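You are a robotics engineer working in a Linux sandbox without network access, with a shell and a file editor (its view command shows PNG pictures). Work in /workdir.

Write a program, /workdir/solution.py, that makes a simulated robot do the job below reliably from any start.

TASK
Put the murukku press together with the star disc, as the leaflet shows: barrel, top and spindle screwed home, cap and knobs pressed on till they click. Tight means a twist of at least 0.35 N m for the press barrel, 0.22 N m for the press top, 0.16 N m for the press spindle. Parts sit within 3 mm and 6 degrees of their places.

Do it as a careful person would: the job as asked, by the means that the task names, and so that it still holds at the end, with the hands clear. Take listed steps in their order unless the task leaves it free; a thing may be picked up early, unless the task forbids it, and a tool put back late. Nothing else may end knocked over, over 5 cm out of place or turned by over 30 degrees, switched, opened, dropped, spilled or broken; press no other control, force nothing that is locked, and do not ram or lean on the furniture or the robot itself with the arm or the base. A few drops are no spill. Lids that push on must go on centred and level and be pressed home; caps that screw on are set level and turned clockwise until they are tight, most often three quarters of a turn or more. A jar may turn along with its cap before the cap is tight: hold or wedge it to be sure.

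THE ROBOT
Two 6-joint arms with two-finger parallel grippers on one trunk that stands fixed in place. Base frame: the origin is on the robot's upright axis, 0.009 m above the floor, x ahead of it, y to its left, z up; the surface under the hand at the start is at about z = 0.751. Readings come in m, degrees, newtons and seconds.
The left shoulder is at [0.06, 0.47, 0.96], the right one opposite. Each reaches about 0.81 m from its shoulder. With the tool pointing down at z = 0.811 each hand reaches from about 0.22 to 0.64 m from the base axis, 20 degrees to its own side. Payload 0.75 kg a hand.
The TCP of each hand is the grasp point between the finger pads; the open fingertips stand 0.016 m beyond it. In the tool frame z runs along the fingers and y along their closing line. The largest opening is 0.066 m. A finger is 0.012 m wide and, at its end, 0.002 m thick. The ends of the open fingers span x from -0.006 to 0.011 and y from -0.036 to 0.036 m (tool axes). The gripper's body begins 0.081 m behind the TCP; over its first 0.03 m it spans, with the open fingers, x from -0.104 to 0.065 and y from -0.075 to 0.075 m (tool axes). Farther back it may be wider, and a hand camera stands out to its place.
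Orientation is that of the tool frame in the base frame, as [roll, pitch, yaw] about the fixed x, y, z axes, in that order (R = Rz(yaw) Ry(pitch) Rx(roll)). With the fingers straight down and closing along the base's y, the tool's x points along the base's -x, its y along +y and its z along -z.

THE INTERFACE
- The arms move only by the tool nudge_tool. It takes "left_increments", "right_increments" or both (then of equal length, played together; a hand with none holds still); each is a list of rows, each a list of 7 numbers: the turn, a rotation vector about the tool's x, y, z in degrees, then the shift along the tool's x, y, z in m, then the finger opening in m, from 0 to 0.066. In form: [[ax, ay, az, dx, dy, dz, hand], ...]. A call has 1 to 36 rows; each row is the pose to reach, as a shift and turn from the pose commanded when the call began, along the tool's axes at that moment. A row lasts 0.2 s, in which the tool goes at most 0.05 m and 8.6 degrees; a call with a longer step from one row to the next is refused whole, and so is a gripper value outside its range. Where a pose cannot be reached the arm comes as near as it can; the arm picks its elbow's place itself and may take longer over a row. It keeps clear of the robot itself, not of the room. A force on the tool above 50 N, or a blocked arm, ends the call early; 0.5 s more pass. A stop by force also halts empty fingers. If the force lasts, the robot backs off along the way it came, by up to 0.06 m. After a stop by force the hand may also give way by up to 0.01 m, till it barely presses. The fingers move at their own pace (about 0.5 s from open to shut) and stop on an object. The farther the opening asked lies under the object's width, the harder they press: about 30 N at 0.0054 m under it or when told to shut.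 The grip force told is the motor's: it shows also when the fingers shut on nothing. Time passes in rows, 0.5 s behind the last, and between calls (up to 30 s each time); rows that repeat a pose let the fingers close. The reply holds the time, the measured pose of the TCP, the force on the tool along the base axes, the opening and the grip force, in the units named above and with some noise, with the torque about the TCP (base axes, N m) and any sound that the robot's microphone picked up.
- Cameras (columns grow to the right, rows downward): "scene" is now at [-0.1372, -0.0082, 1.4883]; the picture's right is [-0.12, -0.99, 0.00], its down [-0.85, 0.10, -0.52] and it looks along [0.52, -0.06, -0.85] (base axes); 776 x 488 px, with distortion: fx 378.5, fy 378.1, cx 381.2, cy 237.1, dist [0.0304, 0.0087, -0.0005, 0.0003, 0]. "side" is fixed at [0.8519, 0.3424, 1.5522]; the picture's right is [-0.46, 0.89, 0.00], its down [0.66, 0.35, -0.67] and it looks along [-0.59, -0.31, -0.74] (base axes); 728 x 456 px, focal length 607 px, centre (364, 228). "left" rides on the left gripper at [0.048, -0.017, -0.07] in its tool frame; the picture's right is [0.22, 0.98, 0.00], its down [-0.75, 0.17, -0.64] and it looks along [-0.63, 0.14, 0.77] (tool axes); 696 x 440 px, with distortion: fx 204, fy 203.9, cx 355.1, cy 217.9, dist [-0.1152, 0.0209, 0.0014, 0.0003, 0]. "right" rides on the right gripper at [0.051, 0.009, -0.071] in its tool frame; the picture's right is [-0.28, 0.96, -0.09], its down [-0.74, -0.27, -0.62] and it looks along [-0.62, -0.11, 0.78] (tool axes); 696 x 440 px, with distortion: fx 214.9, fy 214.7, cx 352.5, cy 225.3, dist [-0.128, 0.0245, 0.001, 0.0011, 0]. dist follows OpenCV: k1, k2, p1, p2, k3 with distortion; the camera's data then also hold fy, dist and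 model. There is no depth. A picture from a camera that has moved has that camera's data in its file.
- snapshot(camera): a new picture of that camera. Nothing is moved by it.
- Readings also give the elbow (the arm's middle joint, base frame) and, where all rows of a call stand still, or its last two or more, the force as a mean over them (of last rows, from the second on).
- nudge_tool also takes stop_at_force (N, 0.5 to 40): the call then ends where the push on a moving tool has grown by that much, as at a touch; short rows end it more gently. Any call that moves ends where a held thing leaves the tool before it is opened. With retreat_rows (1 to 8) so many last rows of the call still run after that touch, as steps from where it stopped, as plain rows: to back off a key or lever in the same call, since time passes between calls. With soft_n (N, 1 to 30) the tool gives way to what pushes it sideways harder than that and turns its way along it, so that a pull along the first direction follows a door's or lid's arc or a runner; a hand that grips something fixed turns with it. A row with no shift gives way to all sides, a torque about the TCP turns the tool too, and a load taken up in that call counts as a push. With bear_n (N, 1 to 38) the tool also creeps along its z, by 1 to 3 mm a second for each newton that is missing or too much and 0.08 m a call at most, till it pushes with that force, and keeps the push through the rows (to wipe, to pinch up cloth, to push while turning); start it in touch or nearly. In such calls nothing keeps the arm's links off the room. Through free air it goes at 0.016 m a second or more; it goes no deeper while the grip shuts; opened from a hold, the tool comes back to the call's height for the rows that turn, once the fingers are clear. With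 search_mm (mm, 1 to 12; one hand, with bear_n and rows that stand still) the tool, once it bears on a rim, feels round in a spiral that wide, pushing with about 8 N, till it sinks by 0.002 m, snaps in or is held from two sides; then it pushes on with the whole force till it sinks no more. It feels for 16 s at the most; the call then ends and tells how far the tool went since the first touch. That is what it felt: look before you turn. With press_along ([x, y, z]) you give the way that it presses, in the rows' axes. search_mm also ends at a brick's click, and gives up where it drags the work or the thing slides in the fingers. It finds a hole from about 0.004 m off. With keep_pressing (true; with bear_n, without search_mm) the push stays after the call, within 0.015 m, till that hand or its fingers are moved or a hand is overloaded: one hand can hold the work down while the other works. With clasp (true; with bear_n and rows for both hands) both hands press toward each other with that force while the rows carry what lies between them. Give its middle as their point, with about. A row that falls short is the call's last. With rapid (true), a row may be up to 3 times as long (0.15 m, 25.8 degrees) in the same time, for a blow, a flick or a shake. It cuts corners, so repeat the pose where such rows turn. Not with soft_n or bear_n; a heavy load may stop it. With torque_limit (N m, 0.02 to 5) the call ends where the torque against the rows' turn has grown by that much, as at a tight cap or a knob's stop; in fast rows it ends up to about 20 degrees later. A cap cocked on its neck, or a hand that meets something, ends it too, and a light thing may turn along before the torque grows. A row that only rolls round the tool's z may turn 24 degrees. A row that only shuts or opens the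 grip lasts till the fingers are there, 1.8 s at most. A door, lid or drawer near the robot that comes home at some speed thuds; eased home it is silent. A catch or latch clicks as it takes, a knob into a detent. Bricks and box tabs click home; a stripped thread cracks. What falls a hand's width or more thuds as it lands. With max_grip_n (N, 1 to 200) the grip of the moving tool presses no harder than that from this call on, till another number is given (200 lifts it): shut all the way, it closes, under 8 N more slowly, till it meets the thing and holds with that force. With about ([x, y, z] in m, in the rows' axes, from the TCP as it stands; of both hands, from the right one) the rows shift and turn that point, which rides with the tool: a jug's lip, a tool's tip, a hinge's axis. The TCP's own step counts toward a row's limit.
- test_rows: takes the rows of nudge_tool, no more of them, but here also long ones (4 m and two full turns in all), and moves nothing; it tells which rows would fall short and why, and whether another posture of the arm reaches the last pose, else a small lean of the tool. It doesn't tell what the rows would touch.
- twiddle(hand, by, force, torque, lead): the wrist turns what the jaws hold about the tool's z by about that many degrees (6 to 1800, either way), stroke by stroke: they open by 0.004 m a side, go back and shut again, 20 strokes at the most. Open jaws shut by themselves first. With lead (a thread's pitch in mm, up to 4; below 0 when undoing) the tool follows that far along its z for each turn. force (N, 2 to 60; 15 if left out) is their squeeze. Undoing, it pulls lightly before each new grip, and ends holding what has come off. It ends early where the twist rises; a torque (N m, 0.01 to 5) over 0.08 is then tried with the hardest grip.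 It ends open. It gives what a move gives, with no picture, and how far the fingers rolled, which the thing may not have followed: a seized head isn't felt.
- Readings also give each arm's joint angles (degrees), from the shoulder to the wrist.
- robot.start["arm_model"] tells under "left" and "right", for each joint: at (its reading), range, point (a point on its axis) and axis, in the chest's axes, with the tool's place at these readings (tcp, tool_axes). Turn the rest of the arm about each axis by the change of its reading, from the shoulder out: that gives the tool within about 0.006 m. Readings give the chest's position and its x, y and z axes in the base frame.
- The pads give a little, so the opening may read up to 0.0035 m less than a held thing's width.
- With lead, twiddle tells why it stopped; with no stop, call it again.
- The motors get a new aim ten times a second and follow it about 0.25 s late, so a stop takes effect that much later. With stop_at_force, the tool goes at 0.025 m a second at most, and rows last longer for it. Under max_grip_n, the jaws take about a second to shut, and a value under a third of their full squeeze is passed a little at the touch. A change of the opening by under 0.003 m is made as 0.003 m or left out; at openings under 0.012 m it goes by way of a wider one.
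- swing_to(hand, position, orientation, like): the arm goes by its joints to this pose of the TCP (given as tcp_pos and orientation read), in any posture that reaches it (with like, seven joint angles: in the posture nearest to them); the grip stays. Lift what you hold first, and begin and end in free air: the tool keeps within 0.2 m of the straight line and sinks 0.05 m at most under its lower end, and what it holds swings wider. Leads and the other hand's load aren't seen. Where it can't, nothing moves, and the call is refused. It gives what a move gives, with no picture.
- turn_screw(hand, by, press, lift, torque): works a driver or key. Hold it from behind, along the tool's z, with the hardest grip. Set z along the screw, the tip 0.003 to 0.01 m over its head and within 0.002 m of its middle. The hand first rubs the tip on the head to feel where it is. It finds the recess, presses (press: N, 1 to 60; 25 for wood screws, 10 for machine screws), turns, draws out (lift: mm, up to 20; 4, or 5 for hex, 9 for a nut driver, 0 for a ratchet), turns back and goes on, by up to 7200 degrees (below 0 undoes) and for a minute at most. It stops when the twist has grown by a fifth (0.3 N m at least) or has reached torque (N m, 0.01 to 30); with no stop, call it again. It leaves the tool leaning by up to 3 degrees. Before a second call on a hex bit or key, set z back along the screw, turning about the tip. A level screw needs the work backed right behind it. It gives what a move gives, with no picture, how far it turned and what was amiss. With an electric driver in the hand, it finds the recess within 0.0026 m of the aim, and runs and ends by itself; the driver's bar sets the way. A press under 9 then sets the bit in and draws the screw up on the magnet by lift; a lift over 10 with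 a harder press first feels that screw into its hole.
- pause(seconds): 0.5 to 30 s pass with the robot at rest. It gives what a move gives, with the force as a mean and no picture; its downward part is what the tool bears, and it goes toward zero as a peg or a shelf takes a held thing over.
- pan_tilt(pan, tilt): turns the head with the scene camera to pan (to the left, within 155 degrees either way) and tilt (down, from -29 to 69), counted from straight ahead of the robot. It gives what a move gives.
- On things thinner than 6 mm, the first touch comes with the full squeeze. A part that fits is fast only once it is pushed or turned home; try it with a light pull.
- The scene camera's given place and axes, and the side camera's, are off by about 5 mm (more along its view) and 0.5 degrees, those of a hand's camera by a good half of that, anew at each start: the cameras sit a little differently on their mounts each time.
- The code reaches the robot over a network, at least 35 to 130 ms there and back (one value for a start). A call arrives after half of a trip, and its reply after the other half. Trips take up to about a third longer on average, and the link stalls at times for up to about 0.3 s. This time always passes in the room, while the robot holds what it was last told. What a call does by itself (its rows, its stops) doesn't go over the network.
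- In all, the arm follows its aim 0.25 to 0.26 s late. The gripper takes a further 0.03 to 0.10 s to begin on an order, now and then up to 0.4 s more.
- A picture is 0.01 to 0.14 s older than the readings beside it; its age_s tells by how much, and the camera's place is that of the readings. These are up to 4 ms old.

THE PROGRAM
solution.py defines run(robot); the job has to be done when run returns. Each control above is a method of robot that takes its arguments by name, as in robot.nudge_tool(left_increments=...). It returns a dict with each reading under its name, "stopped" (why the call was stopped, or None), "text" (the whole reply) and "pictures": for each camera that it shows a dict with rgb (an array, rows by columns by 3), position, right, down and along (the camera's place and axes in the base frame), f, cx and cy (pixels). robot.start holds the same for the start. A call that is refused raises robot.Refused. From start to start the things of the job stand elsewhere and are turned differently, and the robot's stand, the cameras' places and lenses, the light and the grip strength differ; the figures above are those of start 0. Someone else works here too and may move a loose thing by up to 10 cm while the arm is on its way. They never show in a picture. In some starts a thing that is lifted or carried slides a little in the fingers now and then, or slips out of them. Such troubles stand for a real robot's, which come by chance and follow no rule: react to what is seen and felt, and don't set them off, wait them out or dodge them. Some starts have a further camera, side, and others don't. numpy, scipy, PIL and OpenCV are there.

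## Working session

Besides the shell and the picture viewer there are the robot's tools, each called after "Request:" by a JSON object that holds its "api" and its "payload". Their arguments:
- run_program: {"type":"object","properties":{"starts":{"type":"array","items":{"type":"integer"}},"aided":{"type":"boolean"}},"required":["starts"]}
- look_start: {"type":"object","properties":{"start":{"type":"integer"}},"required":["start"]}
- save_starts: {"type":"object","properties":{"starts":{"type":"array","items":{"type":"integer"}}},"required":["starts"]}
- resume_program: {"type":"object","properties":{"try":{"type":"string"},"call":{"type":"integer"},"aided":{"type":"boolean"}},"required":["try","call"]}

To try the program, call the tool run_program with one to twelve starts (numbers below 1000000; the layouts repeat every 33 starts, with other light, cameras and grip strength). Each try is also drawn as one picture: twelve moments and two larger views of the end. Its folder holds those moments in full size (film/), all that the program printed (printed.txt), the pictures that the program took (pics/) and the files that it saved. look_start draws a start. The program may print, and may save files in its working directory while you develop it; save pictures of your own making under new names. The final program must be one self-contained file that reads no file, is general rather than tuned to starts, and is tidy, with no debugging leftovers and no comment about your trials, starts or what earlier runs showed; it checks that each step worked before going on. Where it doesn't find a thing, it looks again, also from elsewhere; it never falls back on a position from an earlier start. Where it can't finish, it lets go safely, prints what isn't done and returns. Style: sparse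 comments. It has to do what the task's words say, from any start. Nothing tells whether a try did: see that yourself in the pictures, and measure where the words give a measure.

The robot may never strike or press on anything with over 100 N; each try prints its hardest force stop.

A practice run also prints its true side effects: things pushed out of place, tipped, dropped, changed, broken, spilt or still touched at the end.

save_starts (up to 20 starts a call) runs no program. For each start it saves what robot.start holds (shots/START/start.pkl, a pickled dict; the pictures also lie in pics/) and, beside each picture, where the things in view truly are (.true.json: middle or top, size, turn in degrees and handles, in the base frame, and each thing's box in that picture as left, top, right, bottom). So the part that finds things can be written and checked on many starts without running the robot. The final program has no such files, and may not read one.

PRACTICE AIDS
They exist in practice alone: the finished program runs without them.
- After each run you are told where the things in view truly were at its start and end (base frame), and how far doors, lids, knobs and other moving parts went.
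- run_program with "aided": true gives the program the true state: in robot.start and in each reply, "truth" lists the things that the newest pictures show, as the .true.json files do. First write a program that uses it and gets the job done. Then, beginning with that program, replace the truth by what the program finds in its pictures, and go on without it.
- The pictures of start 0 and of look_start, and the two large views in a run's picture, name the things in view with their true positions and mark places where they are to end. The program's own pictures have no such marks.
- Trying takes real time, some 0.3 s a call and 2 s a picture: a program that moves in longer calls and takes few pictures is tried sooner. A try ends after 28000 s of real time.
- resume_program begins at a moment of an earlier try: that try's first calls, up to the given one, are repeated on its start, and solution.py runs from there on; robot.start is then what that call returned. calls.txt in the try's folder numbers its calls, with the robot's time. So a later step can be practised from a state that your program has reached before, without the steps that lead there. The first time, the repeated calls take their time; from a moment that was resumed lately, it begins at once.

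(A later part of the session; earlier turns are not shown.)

View /workdir/tmp/a.png

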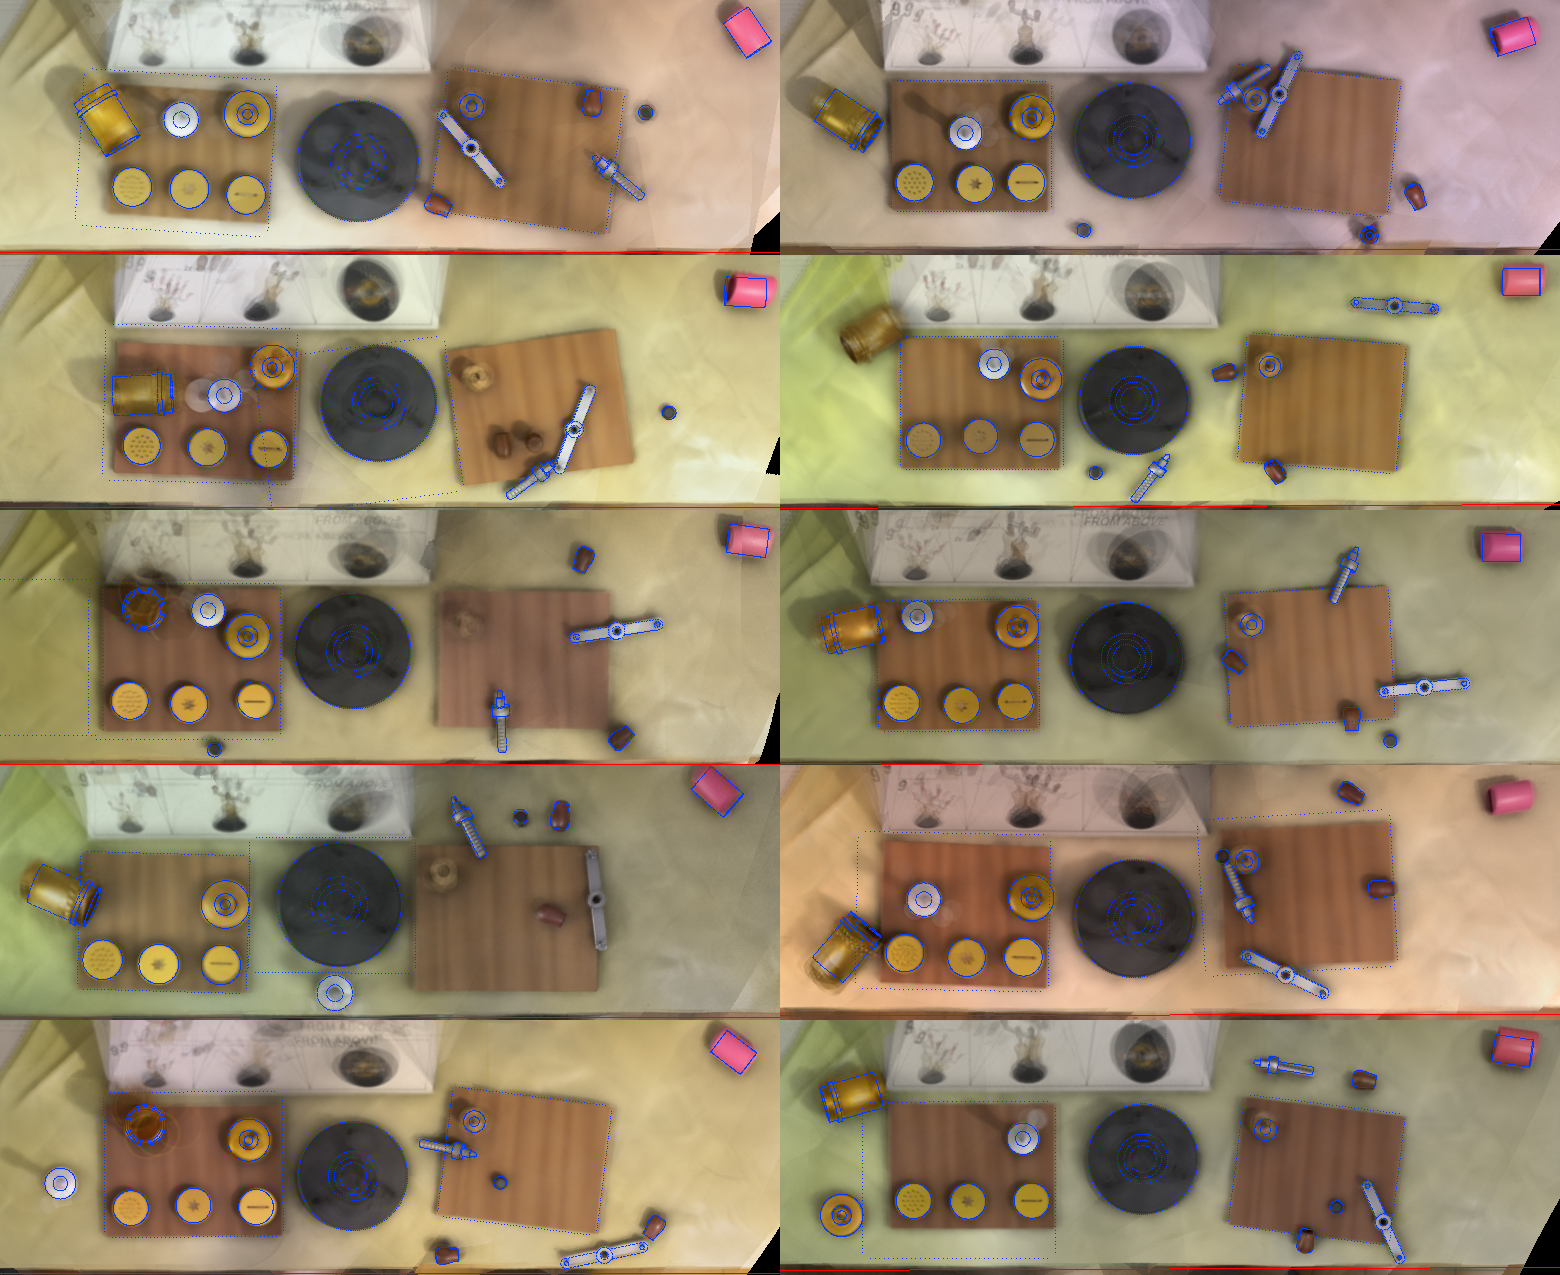

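```bash
cd /workdir && wc -l src/*.py dev/*.py lib.py && cat src/10_geom.py src/15_hand.py src/20_view.py
```

```text
  190 src/10_geom.py
   22 src/15_hand.py
  141 src/20_view.py
  191 src/25_shapes.py
   23 src/26_parts.py
  151 src/30_calib.py
  146 src/40_arm.py
  102 src/45_bench.py
   55 src/50_survey.py
  178 src/55_find.py
  113 dev/aid.py
   25 dev/e1.py
   12 dev/e10.py
   28 dev/e2.py
   23 dev/e3.py
    6 dev/e4.py
   15 dev/e5.py
    8 dev/e6.py
    5 dev/e7.py
   21 dev/e8.py
   27 dev/e9.py
   18 dev/rec.py
    8 dev/s1.py
   48 lib.py
 1556 total
"""Puts the murukku press together with two soft arms, by eye and by touch."""
from copy import copy
from functools import cached_property

import cv2
import numpy as np
from scipy import ndimage, sparse
from scipy.sparse.csgraph import connected_components
from scipy.spatial import ConvexHull, cKDTree
from scipy.spatial.transform import Rotation

MM, DEG = 1e-3, np.pi / 180
X, Y, Z = np.eye(3)
DOWN = np.diag([-1.0, 1.0, -1.0])
WIDE = 0.066
ROUGH_TABLE = 0.758


class Trouble(Exception):
    """A step did not work; it may be tried again."""


# ---------------------------------------------------------------- geometry

def norm(v):
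    return np.linalg.norm(v, axis=-1)


def unit(v):
    return v / np.maximum(norm(v), 1e-12)[..., None]


def wrap(angle, period=2 * np.pi):
    return (angle + period / 2) % period - period / 2


def heading_of(v):
    return np.arctan2(v[..., 1], v[..., 0])


def turn(vector):
    return Rotation.from_rotvec(vector).as_matrix()


def turn_of(matrix):
    return Rotation.from_matrix(matrix).as_rotvec()


def uprighting(axis):
    """The least rotation that makes this axis point up."""
    across = np.cross(axis, Z)
    return turn(unit(across) * np.arctan2(norm(across), axis[2]))


def about(axis, angle):
    """Rotation matrices about coordinate axis 0, 1 or 2."""
    angle = np.asarray(angle, float)
    i, j = (axis + 1) % 3, (axis + 2) % 3
    m = np.zeros(angle.shape + (3, 3))
    m[..., axis, axis] = 1
    m[..., i, i] = m[..., j, j] = np.cos(angle)
    m[..., j, i] = np.sin(angle)
    m[..., i, j] = -m[..., j, i]
    return m


def skew(v):
    return np.cross(np.eye(3), v[..., None, :])


def pose(p=(0, 0, 0), r=np.eye(3)):
    p = np.asarray(p, float)
    t = np.zeros(np.broadcast_shapes(p.shape[:-1], r.shape[:-2]) + (4, 4))
    t[..., :3, :3], t[..., :3, 3], t[..., 3, 3] = r, p, 1
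    return t


def pos(t):
    return t[..., :3, 3]


def rot(t):
    return t[..., :3, :3]


def axis_of(t):
    return t[..., :3, 2]


def inverse(t):
    return np.linalg.inv(t)


def apply(t, points):
    """Points (n, 3) under one pose or a stack of poses."""
    return points @ np.swapaxes(rot(t), -1, -2) + (pos(t)[..., None, :] if np.ndim(points) > 1 else pos(t))


def shifted(t, by):
    return pose(pos(t) + by, rot(t))


def nudged(t, step):
    return pose(pos(t) + step[:3], turn(step[3:]) @ rot(t))


def step_between(a, b):
    return np.r_[pos(b) - pos(a), turn_of(rot(b) @ rot(a).T)]


def grid(*axes):
    return np.stack(np.meshgrid(*axes, indexing='ij'), -1).reshape(-1, len(axes))


class Chain:
    """An arm's kinematics, as it is read and as it truly is."""
    # joint zeros, base shift, camera shift, camera tilt
    SPREAD = np.r_[np.array([0.6, 0.4, 0.6, 3, 3, 3]) * DEG, [6 * MM] * 3, [5 * MM] * 3, [0.3 * DEG] * 2]

    def __init__(self, start, name):
        model = start['arm_model'][name]
        points = np.array(model['point'])
        upper = points[3] - points[1]
        self.name = name
        self.side = 1 if name == 'left' else -1
        self.signs = np.array([-self.side, 1, 1, -self.side, 1, -self.side])
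        self.shoulder = points[1] + start['chest position']
        self.upper, self.fore = norm(upper), norm(points[5] - points[3])
        self.hand = norm(model['tcp'] - points[5])
        ahead = about(2, -self.side * model['at'][0] * DEG) @ X
        self.crook = np.arctan2(upper @ ahead, upper[2]) - model['at'][1] * DEG
        self.limits = np.delete(model['range'], 2, 0) * DEG
        self.errors = np.zeros(len(self.SPREAD))
        self.tcp = np.zeros(3)

    def links(self, q):
        """Elbow, wrist and tool pose of the faultless arm."""
        base = about(2, q[..., 0])
        fore = base @ about(1, q[..., 1] + q[..., 2])
        r = fore @ about(2, q[..., 3]) @ about(1, q[..., 4]) @ about(2, q[..., 5])
        elbow = self.shoulder + self.upper * (base @ about(1, q[..., 1] + self.crook))[..., 2]
        wrist = elbow + self.fore * fore[..., 2]
        return elbow, wrist, pose(wrist + self.hand * r[..., 2], r)

    def nominal(self, q):
        return self.links(q)[2]

    def flange(self, q, errors):
        return shifted(self.nominal(q + errors[:6]), errors[6:9])

    def tool(self, q):
        return self.flange(q, self.errors) @ pose(self.tcp)

    def camera(self, q, read, errors):
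        mount = inverse(self.nominal(q)) @ read
        return self.flange(q, errors) @ nudged(mount, np.r_[errors[9:], 0])

    def jacobian(self, q):
        t = self.tool(q + np.vstack([np.zeros(6), 1e-5 * np.eye(6)]))
        return np.array([step_between(t[0], b) for b in t[1:]]).T / 1e-5

    def solve(self, t, wrist=None):
        """Joint readings that put the true tool at these poses, with the wrist bent to the given side or the easier."""
        w = pos(t) - rot(t) @ (self.tcp + self.hand * Z) - self.errors[6:9] - self.shoulder
        a, b = self.upper, self.fore
        bend = np.arccos(np.clip((norm(w) ** 2 - a * a - b * b) / (2 * a * b), -1, 1))
        heading = np.arctan2(w[..., 1], w[..., 0])
        lift = np.arctan2(norm(w[..., :2]), w[..., 2]) - np.arctan2(b * np.sin(bend), a + b * np.cos(bend))
        m = np.swapaxes(about(2, heading) @ about(1, lift + bend), -1, -2) @ rot(t)
        down, up = (np.stack([heading, lift - self.crook, bend + self.crook,
                              np.arctan2(s * m[..., 1, 2], s * m[..., 0, 2]), s * np.arccos(np.clip(m[..., 2, 2], -1, 1)),
                              np.arctan2(s * m[..., 2, 1], -s * m[..., 2, 0])], -1) - self.errors[:6] for s in (1, -1))
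        if wrist is None:
            wrist = norm(up[..., 3::2] * [1.3, 1]) - norm(down[..., 3::2] * [1.3, 1])
        return np.where(np.asarray(wrist)[..., None] >= 0, down, up)

    def slack(self, q):
        """How far the joints are from their stops, a straight elbow and a straight wrist."""
        stops = np.minimum(q - self.limits[:, 0], self.limits[:, 1] - q) - abs(self.errors[:6])
        return np.min([stops.min(-1) - 3 * DEG, q[..., 2] - self.crook - 16 * DEG, abs(q[..., 4]) - 12 * DEG], 0)

    def joints(self, reply):
        """The joint readings, made finer with the tool's reading."""
        q = np.delete(reply[self.name + '_joint angles'], 2) * self.signs * DEG
        read = pose(reply[self.name + '_tcp_pos'],
                    Rotation.from_euler('xyz', reply[self.name + '_orientation'], degrees=True).as_matrix())
        t = self.nominal(q + np.vstack([np.zeros(6), 1e-5 * np.eye(6)]))
        weight = np.r_[[15.0] * 3, [1.0] * 3]
        j = np.array([step_between(t[0], b) * weight for b in t[1:]]).T / 1e-5
        return q + np.linalg.solve(j.T @ j + np.eye(6), j.T @ (step_between(t[0], read) * weight))


def lattice(x, y, z, radius):
    """Balls (x, y, z, radius) that fill a box given by its spans in mm."""
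    centres = grid(*[np.linspace(a + 0.7 * radius, b - 0.7 * radius, max(round((b - a) / radius / 1.2), 1))
                     for a, b in (x, y, z)])
    return np.c_[centres, np.full(len(centres), radius)] * MM


# A shut finger's corners at its tip, knuckle and root, in the tool frame.
FINGER = np.array([[(-2.3, 0, 16), (8, 0, 16), (8, 2, 16), (-2.3, 2, 16)],
                   [(-27, 7, -54), (26, 7, -47), (24, 28.5, -47), (-25, 23, -54)],
                   [(-20, 7, -84), (20, 7, -84), (20, 28, -84), (-20, 28, -84)]]) * MM
GRIPPER = np.vstack([lattice((-33, 33), (-76, 76), (-118, -81), 16), lattice((-113, -30), (-23, 23), (-140, -93), 17),
                     lattice((-32, 32), (-32, 32), (-230, -118), 30), lattice((36, 64), (-30, 30), (-84, -58), 17)])


def hand_balls(opening):
    rims = np.concatenate([FINGER, (FINGER + np.roll(FINGER, 1, 1)) / 2], 1)
    finger = np.vstack([rims[0] + share * (rims[1] - rims[0]) for share in np.linspace(0, 1, 9) ** 1.5])
    finger = np.pad(finger + opening / 2 * Y, ((0, 0), (0, 1)))
    return np.vstack([finger, finger * [1, -1, 1, 1], GRIPPER])


# ---------------------------------------------------------------- pictures

def sample(image, pixels, mode=cv2.INTER_LINEAR):
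    """The image at pixels (..., 2); zero outside it."""
    flat = np.asarray(pixels, np.float32).reshape(-1, 2)
    padded = np.zeros((len(flat) // 1024 + 1, 1024, 2), np.float32)
    padded.reshape(-1, 2)[:len(flat)] = flat
    out = cv2.remap(image, padded, None, mode)
    return out.reshape((-1,) + image.shape[2:])[:len(flat)].reshape(pixels.shape[:-1] + image.shape[2:])


def tone_of(rgb):
    return cv2.GaussianBlur(cv2.log(rgb.astype(np.float32) + 40), (0, 0), 0.5)


def grain_of(tone, faint=0.015):
    """Edge direction as a doubled angle, of length near 1 on a clear edge, and how speckled the picture is."""
    gx, gy = (cv2.Sobel(tone, -1, *d, scale=1 / 8) for d in ((1, 0), (0, 1)))
    xx, xy, yy = (cv2.transform(a * b, np.ones((1, 3)) / 3) for a, b in ((gx, gx), (gx, gy), (gy, gy)))
    c, s, power = xx - yy, 2 * xy, xx + yy
    level = 0.5 * (power + cv2.dilate(power, np.ones((3, 3)))) + faint ** 2
    speckle = cv2.blur(power, (3, 3)) - cv2.magnitude(cv2.blur(c, (3, 3)), cv2.blur(s, (3, 3)))
    return np.array([c / level, s / level, speckle / (speckle + 0.04 ** 2)])


class View:
    """A picture with its camera."""

    def __init__(self, picture, chain=None, q=None, opening=None):
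        self.rgb = np.ascontiguousarray(picture['rgb'], np.uint8)
        self.focal = np.array([picture['f'], picture.get('fy', picture['f'])], float)
        self.centre = np.array([picture['cx'], picture['cy']], float) - 0.5
        self.dist = np.array(picture.get('dist', np.zeros(5)), float)
        axes = np.array([picture['right'], picture['down'], picture['along']], float).T
        self.read = self.pose = pose(picture['position'], Rotation.from_matrix(axes).as_matrix())
        self.chain, self.q, self.opening = chain, q, opening
        self.free = np.ones(self.rgb.shape[:2], np.uint8)
        if chain:
            self.pose = chain.camera(q, self.read, chain.errors)
            self.mask_fingers()

    def mask_fingers(self):
        corners = FINGER.reshape(-1, 3) + self.opening / 2 * Y
        h, w = self.free.shape
        self.free = np.pad(np.ones((h - 6, w - 6), np.uint8), 3)
        rays = self.rays(grid(np.arange(1.5, h, 4), np.arange(1.5, w, 4))[:, ::-1])
        for side in (1, -1):
            cone = ConvexHull(np.vstack([apply(self.chain.tool(self.q), corners * [1, side, 1]) - pos(self.pose), 0 * X]))
            outside = (rays @ cone.equations[abs(cone.equations[:, 3]) < 1e-9, :3].T).max(1)
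            self.free &= cv2.resize(outside.reshape(-1, (w + 2) // 4), (w, h)) > 0.014

    def relative(self, frame):
        view = copy(self)
        view.pose = inverse(frame) @ self.pose
        return view

    def project(self, points):
        c = (points - pos(self.pose)) @ rot(self.pose)
        depth = np.maximum(c[..., 2], 1e-3)
        x, y = c[..., 0] / depth, c[..., 1] / depth
        k1, k2, p1, p2, k3 = self.dist
        r = x * x + y * y
        gain = 1 + r * (k1 + r * (k2 + r * k3))
        u = np.stack([x * gain + 2 * p1 * x * y + p2 * (r + 2 * x * x),
                      y * gain + 2 * p2 * x * y + p1 * (r + 2 * y * y)], -1) * self.focal + self.centre
        return np.where(((depth < 0.004) | (r > 9))[..., None], -1e4, u)

    def rays(self, pixels):
        flat = ((np.asarray(pixels, float) - self.centre) / self.focal).reshape(-1, 1, 2)
        xy = cv2.undistortPointsIter(flat, np.eye(3), self.dist, None, None, (3, 30, 1e-6))[:, 0]
        return (unit(np.c_[xy, np.ones(len(xy))]) @ rot(self.pose).T).reshape(np.shape(pixels)[:-1] + (3,))

    def shows(self, points):
        return sample(self.free, self.project(points), cv2.INTER_NEAREST) > 0

    def scale_at(self, point):
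        """Metres to a pixel."""
        return norm(point - pos(self.pose)) / self.focal[0]

    def normals(self, points, tangents):
        """The pixels of edge points, and the edges' normals there."""
        pixels = self.project(points)
        along = unit(self.project(points + 1e-4 * tangents) - pixels)
        return pixels, along[..., ::-1] * [1, -1]

    def patch(self, pixels, margin):
        """The picture's tone round these pixels, and where that part begins."""
        size = self.free.shape[::-1]
        low = np.clip(pixels.min(0) - margin, 0, np.subtract(size, 2)).astype(int)
        high = np.clip(pixels.max(0) + margin, low + 2, size).astype(int)
        return tone_of(self.rgb[low[1]:high[1], low[0]:high[0]]), low

    def edge_match(self, points, tangents):
        pixels, n = self.normals(points, tangents)
        tone, corner = self.patch(pixels, 5)
        grain = sample(np.dstack(grain_of(tone)), pixels - corner)
        return grain[..., 0] * (n[..., 0] ** 2 - n[..., 1] ** 2) + grain[..., 1] * 2 * n[..., 0] * n[..., 1]

    def nearest_edges(self, pixels, normals, reach):
        """How far along each normal the likeliest edge lies, and how clear it is."""
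        offsets = np.arange(-np.ceil(2 * reach + 2), np.ceil(2 * reach + 2) + 0.1, 0.5)
        line = pixels[:, None] + offsets[:, None] * normals[:, None]
        aside = normals[:, None, ::-1] * [1, -1]
        tone, corner = self.patch(pixels, offsets[-1] + 5)
        light = np.exp(sum(sample(tone, line - corner + k * aside, cv2.INTER_CUBIC) for k in (-1, 0, 1)) / 3)
        slope = np.sqrt(((light[:, 2:] - light[:, :-2]) ** 2).mean(2))
        before, here, after = slope[:, :-2], slope[:, 1:-1], slope[:, 2:]
        peak = (here >= before) & (here > after) & (sample(self.free, line[:, 2:-2], cv2.INTER_NEAREST) > 0)
        where = offsets[2:-2] + 0.25 * (after - before) / np.maximum(2 * here - before - after, 1e-6) * peak
        contrast = here / light[:, 2:-2].mean(2)
        clear = peak * contrast ** 2 / (contrast ** 2 + 0.02 ** 2)
        best = np.arange(len(pixels)), np.argmax(clear * contrast ** 0.3 * np.exp(-0.5 * (where / reach) ** 2), 1)
        return where[best], clear[best]


def fit_edges(edges, x, spread, reaches):
    """Moves parameters x till a model's edges lie on the pictures'. Returns them and their covariance.

    edges(x) yields (view, place, tangents), where place(x) gives the edge points."""
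    centre, spread = np.array(x, float), np.asarray(spread, float)
    x, cover = centre.copy(), np.diag(spread ** 2)
    for reach in reaches:
        rows, misses, weights = [np.zeros((0, len(x)))], [[]], [[]]
        for view, place, tangents in edges(x):
            if len(tangents):
                pixels, normals = view.normals(place(x), tangents)
                miss, weight = view.nearest_edges(pixels, normals, reach)
                moved = view.project(np.array([place(x + d) for d in np.diag(spread * 1e-3)]))
                rows.append(((moved - pixels) * normals).sum(2).T * 1e3)
                misses.append(miss)
                weights.append(weight)
        rows, misses, weights = np.vstack(rows), np.concatenate(misses), np.concatenate(weights)
        step = np.zeros(len(x))
        for width in (1.0, 0.6, 0.4, 0.4):
            w = weights / (1 + ((misses - rows @ step) / max(reach * width, 0.6)) ** 2) ** 2
            inv = np.linalg.inv((rows.T * w) @ rows + np.eye(len(x)))
            step = inv @ ((rows.T * w) @ misses - (x - centre) / spread)
        x, cover = x + step * spread, inv * np.outer(spread, spread)
    return x, cover
```

```bash
cd /workdir && cat src/25_shapes.py src/26_parts.py
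```

```text
# ---------------------------------------------------------------- shapes

class Lathe:
    """A profile (radius, height; mm, anticlockwise) turned about z, drawn out along x by stretch and set at x."""
    CELL, BORDER = 0.25 * MM, 30 * MM

    def __init__(self, profile, stretch=0, x=0):
        self.profile, self.stretch, self.x = np.array(profile, float) * MM, stretch * MM, x * MM

    @cached_property
    def field(self):
        size = ((self.profile.max(0) + [self.BORDER, 2 * self.BORDER]) / self.CELL).astype(int)
        solid = np.zeros(size[::-1], np.uint8)
        cv2.fillPoly(solid, [np.int32((self.profile + [0, self.BORDER]) / self.CELL * 16)], 1, shift=4)
        outside, inside = ndimage.distance_transform_edt(1 - solid), ndimage.distance_transform_edt(solid)
        return np.float32((outside - inside + solid) * self.CELL)

    def distance(self, p):
        r = np.hypot(np.maximum(abs(p[..., 0] - self.x) - self.stretch, 0), p[..., 1])
        cell = np.stack([r, p[..., 2] + self.BORDER], -1) / self.CELL
        within = np.clip(cell, 0, np.array(self.field.shape[::-1]) - 1.01)
        return sample(self.field, within) + norm(cell - within) * self.CELL

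    def edges(self, eye, spacing):
        """Points and tangents of the creases and outlines that face the eye, and the profile index of each."""
        eye = eye - self.x * X
        ahead = np.roll(self.profile, -1, 0) - self.profile
        normal = unit(ahead[:, ::-1] * [1, -1])
        earlier = np.roll(normal, 1, 0)
        radius = self.profile[:, 0]
        counts = np.ceil((2 * np.pi * radius + 4 * self.stretch) / spacing * (radius > 0)).astype(int)
        k = np.repeat(np.arange(len(radius)), counts)
        r, share = radius[k], np.concatenate([(np.arange(n) + 0.5) / n for n in counts if n])
        half, run = np.where(share < 0.5, 1, -1), share % 0.5 * (2 * np.pi * r + 4 * self.stretch)
        angle = np.minimum(run / r, np.pi)
        out = half[:, None] * np.c_[np.sin(angle), -np.cos(angle), 0 * r]
        points = r[:, None] * out + np.c_[half * (self.stretch - run + angle * r), 0 * r, self.profile[k, 1]]
        sight = unit(eye - points)
        sight = np.c_[(sight * out).sum(1), sight[:, 2]]
        a, b = (sight * normal[k]).sum(1), (sight * earlier[k]).sum(1)
        convex = (earlier[:, 0] * normal[:, 1] > earlier[:, 1] * normal[:, 0])[k]
        sharp = ((normal * earlier).sum(1) < 0.65)[k]
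        keep = (a * b < 0) & convex | (a > 0) & (b > 0) & sharp
        found = [(points[keep], np.cross(Z, out[keep]), k[keep].astype(float))]

        counts = np.round(norm(ahead) / spacing * (radius > 0)).astype(int)
        k = np.repeat(np.arange(len(radius)), counts)
        share = np.concatenate([(np.arange(n) + 0.5) / max(n, 1) for n in counts])
        r, z = (self.profile[k] + share[:, None] * ahead[k]).T
        with np.errstate(all='ignore'):
            swing = np.arccos((r + (z - eye[2]) * normal[k, 1] / normal[k, 0]) / norm(eye[:2]))
        keep = np.isfinite(swing) & (normal[k, 0] > 0)
        for side in (1, -1):
            angle = np.arctan2(eye[1], eye[0]) + side * swing[keep]
            out = np.c_[np.cos(angle), np.sin(angle), 0 * angle]
            points = r[keep, None] * out + np.c_[np.sign(out[:, 0]) * self.stretch, 0 * angle, z[keep]]
            found.append((points, unit(ahead[k[keep], :1] * out + ahead[k[keep], 1:] * Z), (k + share)[keep]))
        points, tangents, index = (np.concatenate(column) for column in zip(*found))
        return points + self.x * X, tangents, index


class Slab:
    """A board, by its sides in mm."""

    def __init__(self, *sides):
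        self.half = np.array(sides) * MM / 2
        self.profile, self.stretch = np.array([[norm(self.half[:2]), 2 * self.half[2]]]), 0

    def distance(self, p):
        beyond = abs(p - self.half * Z) - self.half
        return norm(np.maximum(beyond, 0)) + np.minimum(beyond.max(-1), 0)

    def edges(self, eye, spacing):
        corners = np.array([[1, 1, 2], [-1, 1, 2], [-1, -1, 2], [1, -1, 2]]) * self.half
        sides = np.roll(corners, -1, 0) - corners
        share = np.linspace(0.04, 0.96, int(2 * self.half[0] / spacing))[:, None, None]
        return (corners + share * sides).reshape(-1, 3), np.tile(unit(sides), (len(share), 1))


class Thing:
    """A part where it is believed to be."""

    def __init__(self, kind, at, scale=1.0):
        self.kind, self.at, self.scale = kind, at, scale
        self.lathes = SHAPES[kind]

    def moved(self, at):
        return Thing(self.kind, at, self.scale)

    @property
    def height(self):
        return self.scale * max(lathe.profile[:, 1].max() for lathe in self.lathes)

    @property
    def radius(self):
        return self.scale * max(lathe.profile[:, 0].max() + lathe.stretch for lathe in self.lathes)

    @property
    def extent(self):
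        return np.hypot(self.radius, self.height / 2)

    @property
    def middle(self):
        return apply(self.at, self.height / 2 * Z)

    @property
    def tilt(self):
        return np.arccos(np.clip(axis_of(self.at)[2], -1, 1))

    def point(self, z, x=0):
        """A point of the part, given in mm of its drawing."""
        return apply(self.at, np.array([x, 0, z]) * MM * self.scale)

    def distance(self, points):
        local = (points - pos(self.at)) @ rot(self.at) / self.scale
        return self.scale * np.min([lathe.distance(local) for lathe in self.lathes], 0)

    def hides(self, points, eye):
        way = unit(eye - points)
        nearest = ((self.middle - points) * way).sum(1)
        test = (norm(points + nearest[:, None] * way - self.middle) < self.extent) & (nearest > -self.extent)
        if not test.any():
            return test
        first = np.maximum(nearest[test] - self.extent, 0.8 * MM)[:, None]
        lengths = first + (nearest[test, None] + self.extent - first) * np.linspace(0, 1, 36) ** 1.4
        hidden = np.zeros(len(points), bool)
        hidden[test] = (self.distance(points[test, None] + lengths[..., None] * way[test, None]) < -0.25 * MM).any(1)
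        return hidden

    def edges(self, eye, spacing, others=()):
        """The edge points and tangents that are seen from the eye."""
        local_eye = (eye - pos(self.at)) @ rot(self.at) / self.scale
        found = [lathe.edges(local_eye, max(spacing, self.extent / 30)) for lathe in self.lathes]
        points = apply(self.at, self.scale * np.vstack([f[0] for f in found]))
        tangents = np.vstack([f[1] for f in found]) @ rot(self.at).T
        for thing in (self, *others):
            seen = ~thing.hides(points, eye)
            points, tangents = points[seen], tangents[seen]
        return points, tangents

    def edges_in(self, view, others=()):
        points, tangents = self.edges(pos(view.pose), 2 * view.scale_at(self.middle), others)
        seen = view.shows(points)
        return points[seen], tangents[seen]

    def skin(self):
        """Points on the surface."""
        rings = [about(2, np.arange(12) * 30 * DEG)[:, None] @ np.insert(lathe.profile, 1, 0, 1)[..., None]
                 for lathe in self.lathes]
        points = [ring.reshape(-1, 3) + (lathe.x + lathe.stretch * np.sign(ring.reshape(-1, 3))) * X
                  for ring, lathe in zip(rings, self.lathes)]
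        return apply(self.at, self.scale * np.vstack(points))

    def flipped(self):
        return self.moved(self.at @ pose(self.height * Z, about(0, np.pi)))

    def levelled(self):
        """The thing stood straight, on whichever end is lower."""
        r = uprighting(axis_of(self.at) * np.sign(axis_of(self.at)[2]))
        return self.moved(pose(self.middle, r) @ pose(-self.middle) @ self.at)

    def agreement(self, views, others=()):
        """How well the views' edges bear the thing out, from 0 to 1."""
        edges = [(view, *self.edges_in(view, others)) for view in views]
        return np.concatenate([np.zeros(10)] + [view.edge_match(p, t) for view, p, t in edges if len(p)]).mean()

    def fitted(self, *arguments, **options):
        return fit_together([self], *arguments, **options)[0]


def fit_together(things, views, shift, tilt=0, reaches=(3, 1.5, 1), others=(), growth=0):
    """The things, moved as one onto their edges in the views; shift, tilt and growth tell how far they may be off."""
    middle = things[-1].middle

    def placed(x):
        r = turn(x[3:6])
        return [Thing(t.kind, pose(middle + x[:3] + (1 + x[6]) * r @ (pos(t.at) - middle), r @ rot(t.at)),
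                      t.scale * (1 + x[6])) for t in things]

    def edges(x):
        group = placed(x)
        for view in views:
            found = [t.edges_in(view, [o for o in (*group, *others) if o is not t]) for t in group]
            points, tangents = (np.vstack(column) for column in zip(*found))
            local = (points - middle - x[:3]) @ turn(x[3:6]) / (1 + x[6])
            yield view, lambda y, local=local: middle + y[:3] + (1 + y[6]) * local @ turn(y[3:6]).T, tangents

    spread = np.r_[shift * np.ones(3), tilt * np.ones(3), growth] + 1e-6
    return placed(fit_edges(edges, np.zeros(7), spread, reaches)[0])


SHAPES = {
    'stand': [Lathe([(0, 0), (70, 0), (74.8, 3), (74.8, 11), (71.5, 14.2), (0, 14.2)]),
              Lathe([(18.3, 59.3), (33.8, 59.3), (33.8, 76), (25.5, 76), (25.5, 64.6), (18.3, 64.6)])],
    'disc': [Lathe([(0, 0), (23.5, 0), (23.9, 2.5), (0, 2.5)])],
    'barrel': [Lathe([(22, 0), (24.5, 0), (24.5, 11.6), (27.8, 11.6), (27.8, 17), (25, 17), (25, 75), (22, 75)])],
    'piston': [Lathe([(0, 0), (20, 0), (21.2, 1), (21.2, 8.3), (7, 8.3), (7, 57.3), (10, 57.3), (10, 72.2), (0, 72.2)])],
    'top': [Lathe([(25.7, 0), (28.8, 0), (28.8, 14.5), (26.9, 16), (13, 16), (13, 31.3), (12.1, 32), (6.1, 32),
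                   (6.1, 12.3), (25.7, 12.3)])],
    'spindle': [Lathe([(0, 0), (4, 0), (5.4, 1.5), (5.4, 49.2), (11, 49.2), (11, 61), (5.4, 61), (5.4, 72.7),
                       (3.2, 72.7), (3.2, 79.7), (2, 81), (0, 81)])],
    'handle': [Lathe([(5.4, 0), (10.9, 0), (10.9, 12), (5.4, 12)]),
               Lathe([(0, 0.6), (6.8, 0.6), (6.8, 8), (0, 8)], stretch=54),
               Lathe([(0, 8), (3.4, 8), (3.4, 23), (2.6, 24), (0, 24)], x=53.1),
               Lathe([(0, 8), (3.4, 8), (3.4, 23), (2.6, 24), (0, 24)], x=-53.1)],
    'cap': [Lathe([(4, 0), (8.8, 0), (8.8, 9), (6.1, 11.8), (0, 11.8), (0, 9), (4, 9)])],
    'knob': [Lathe([(4.3, 0), (8.5, 0), (8.8, 6.3), (11, 15.5), (11.4, 21.2), (11, 26.2), (7.8, 30.8), (0, 30.8),
                    (0, 17), (4.3, 17)])],
    'holder': [Lathe([(6.7, 0), (14.8, 0), (14.8, 30), (6.7, 30)])],
    'bottle cap': [Lathe([(0, 0), (18.5, 0), (18.5, 51), (0, 51)])],
    'board': [Slab(220, 179, 8)],
}
```

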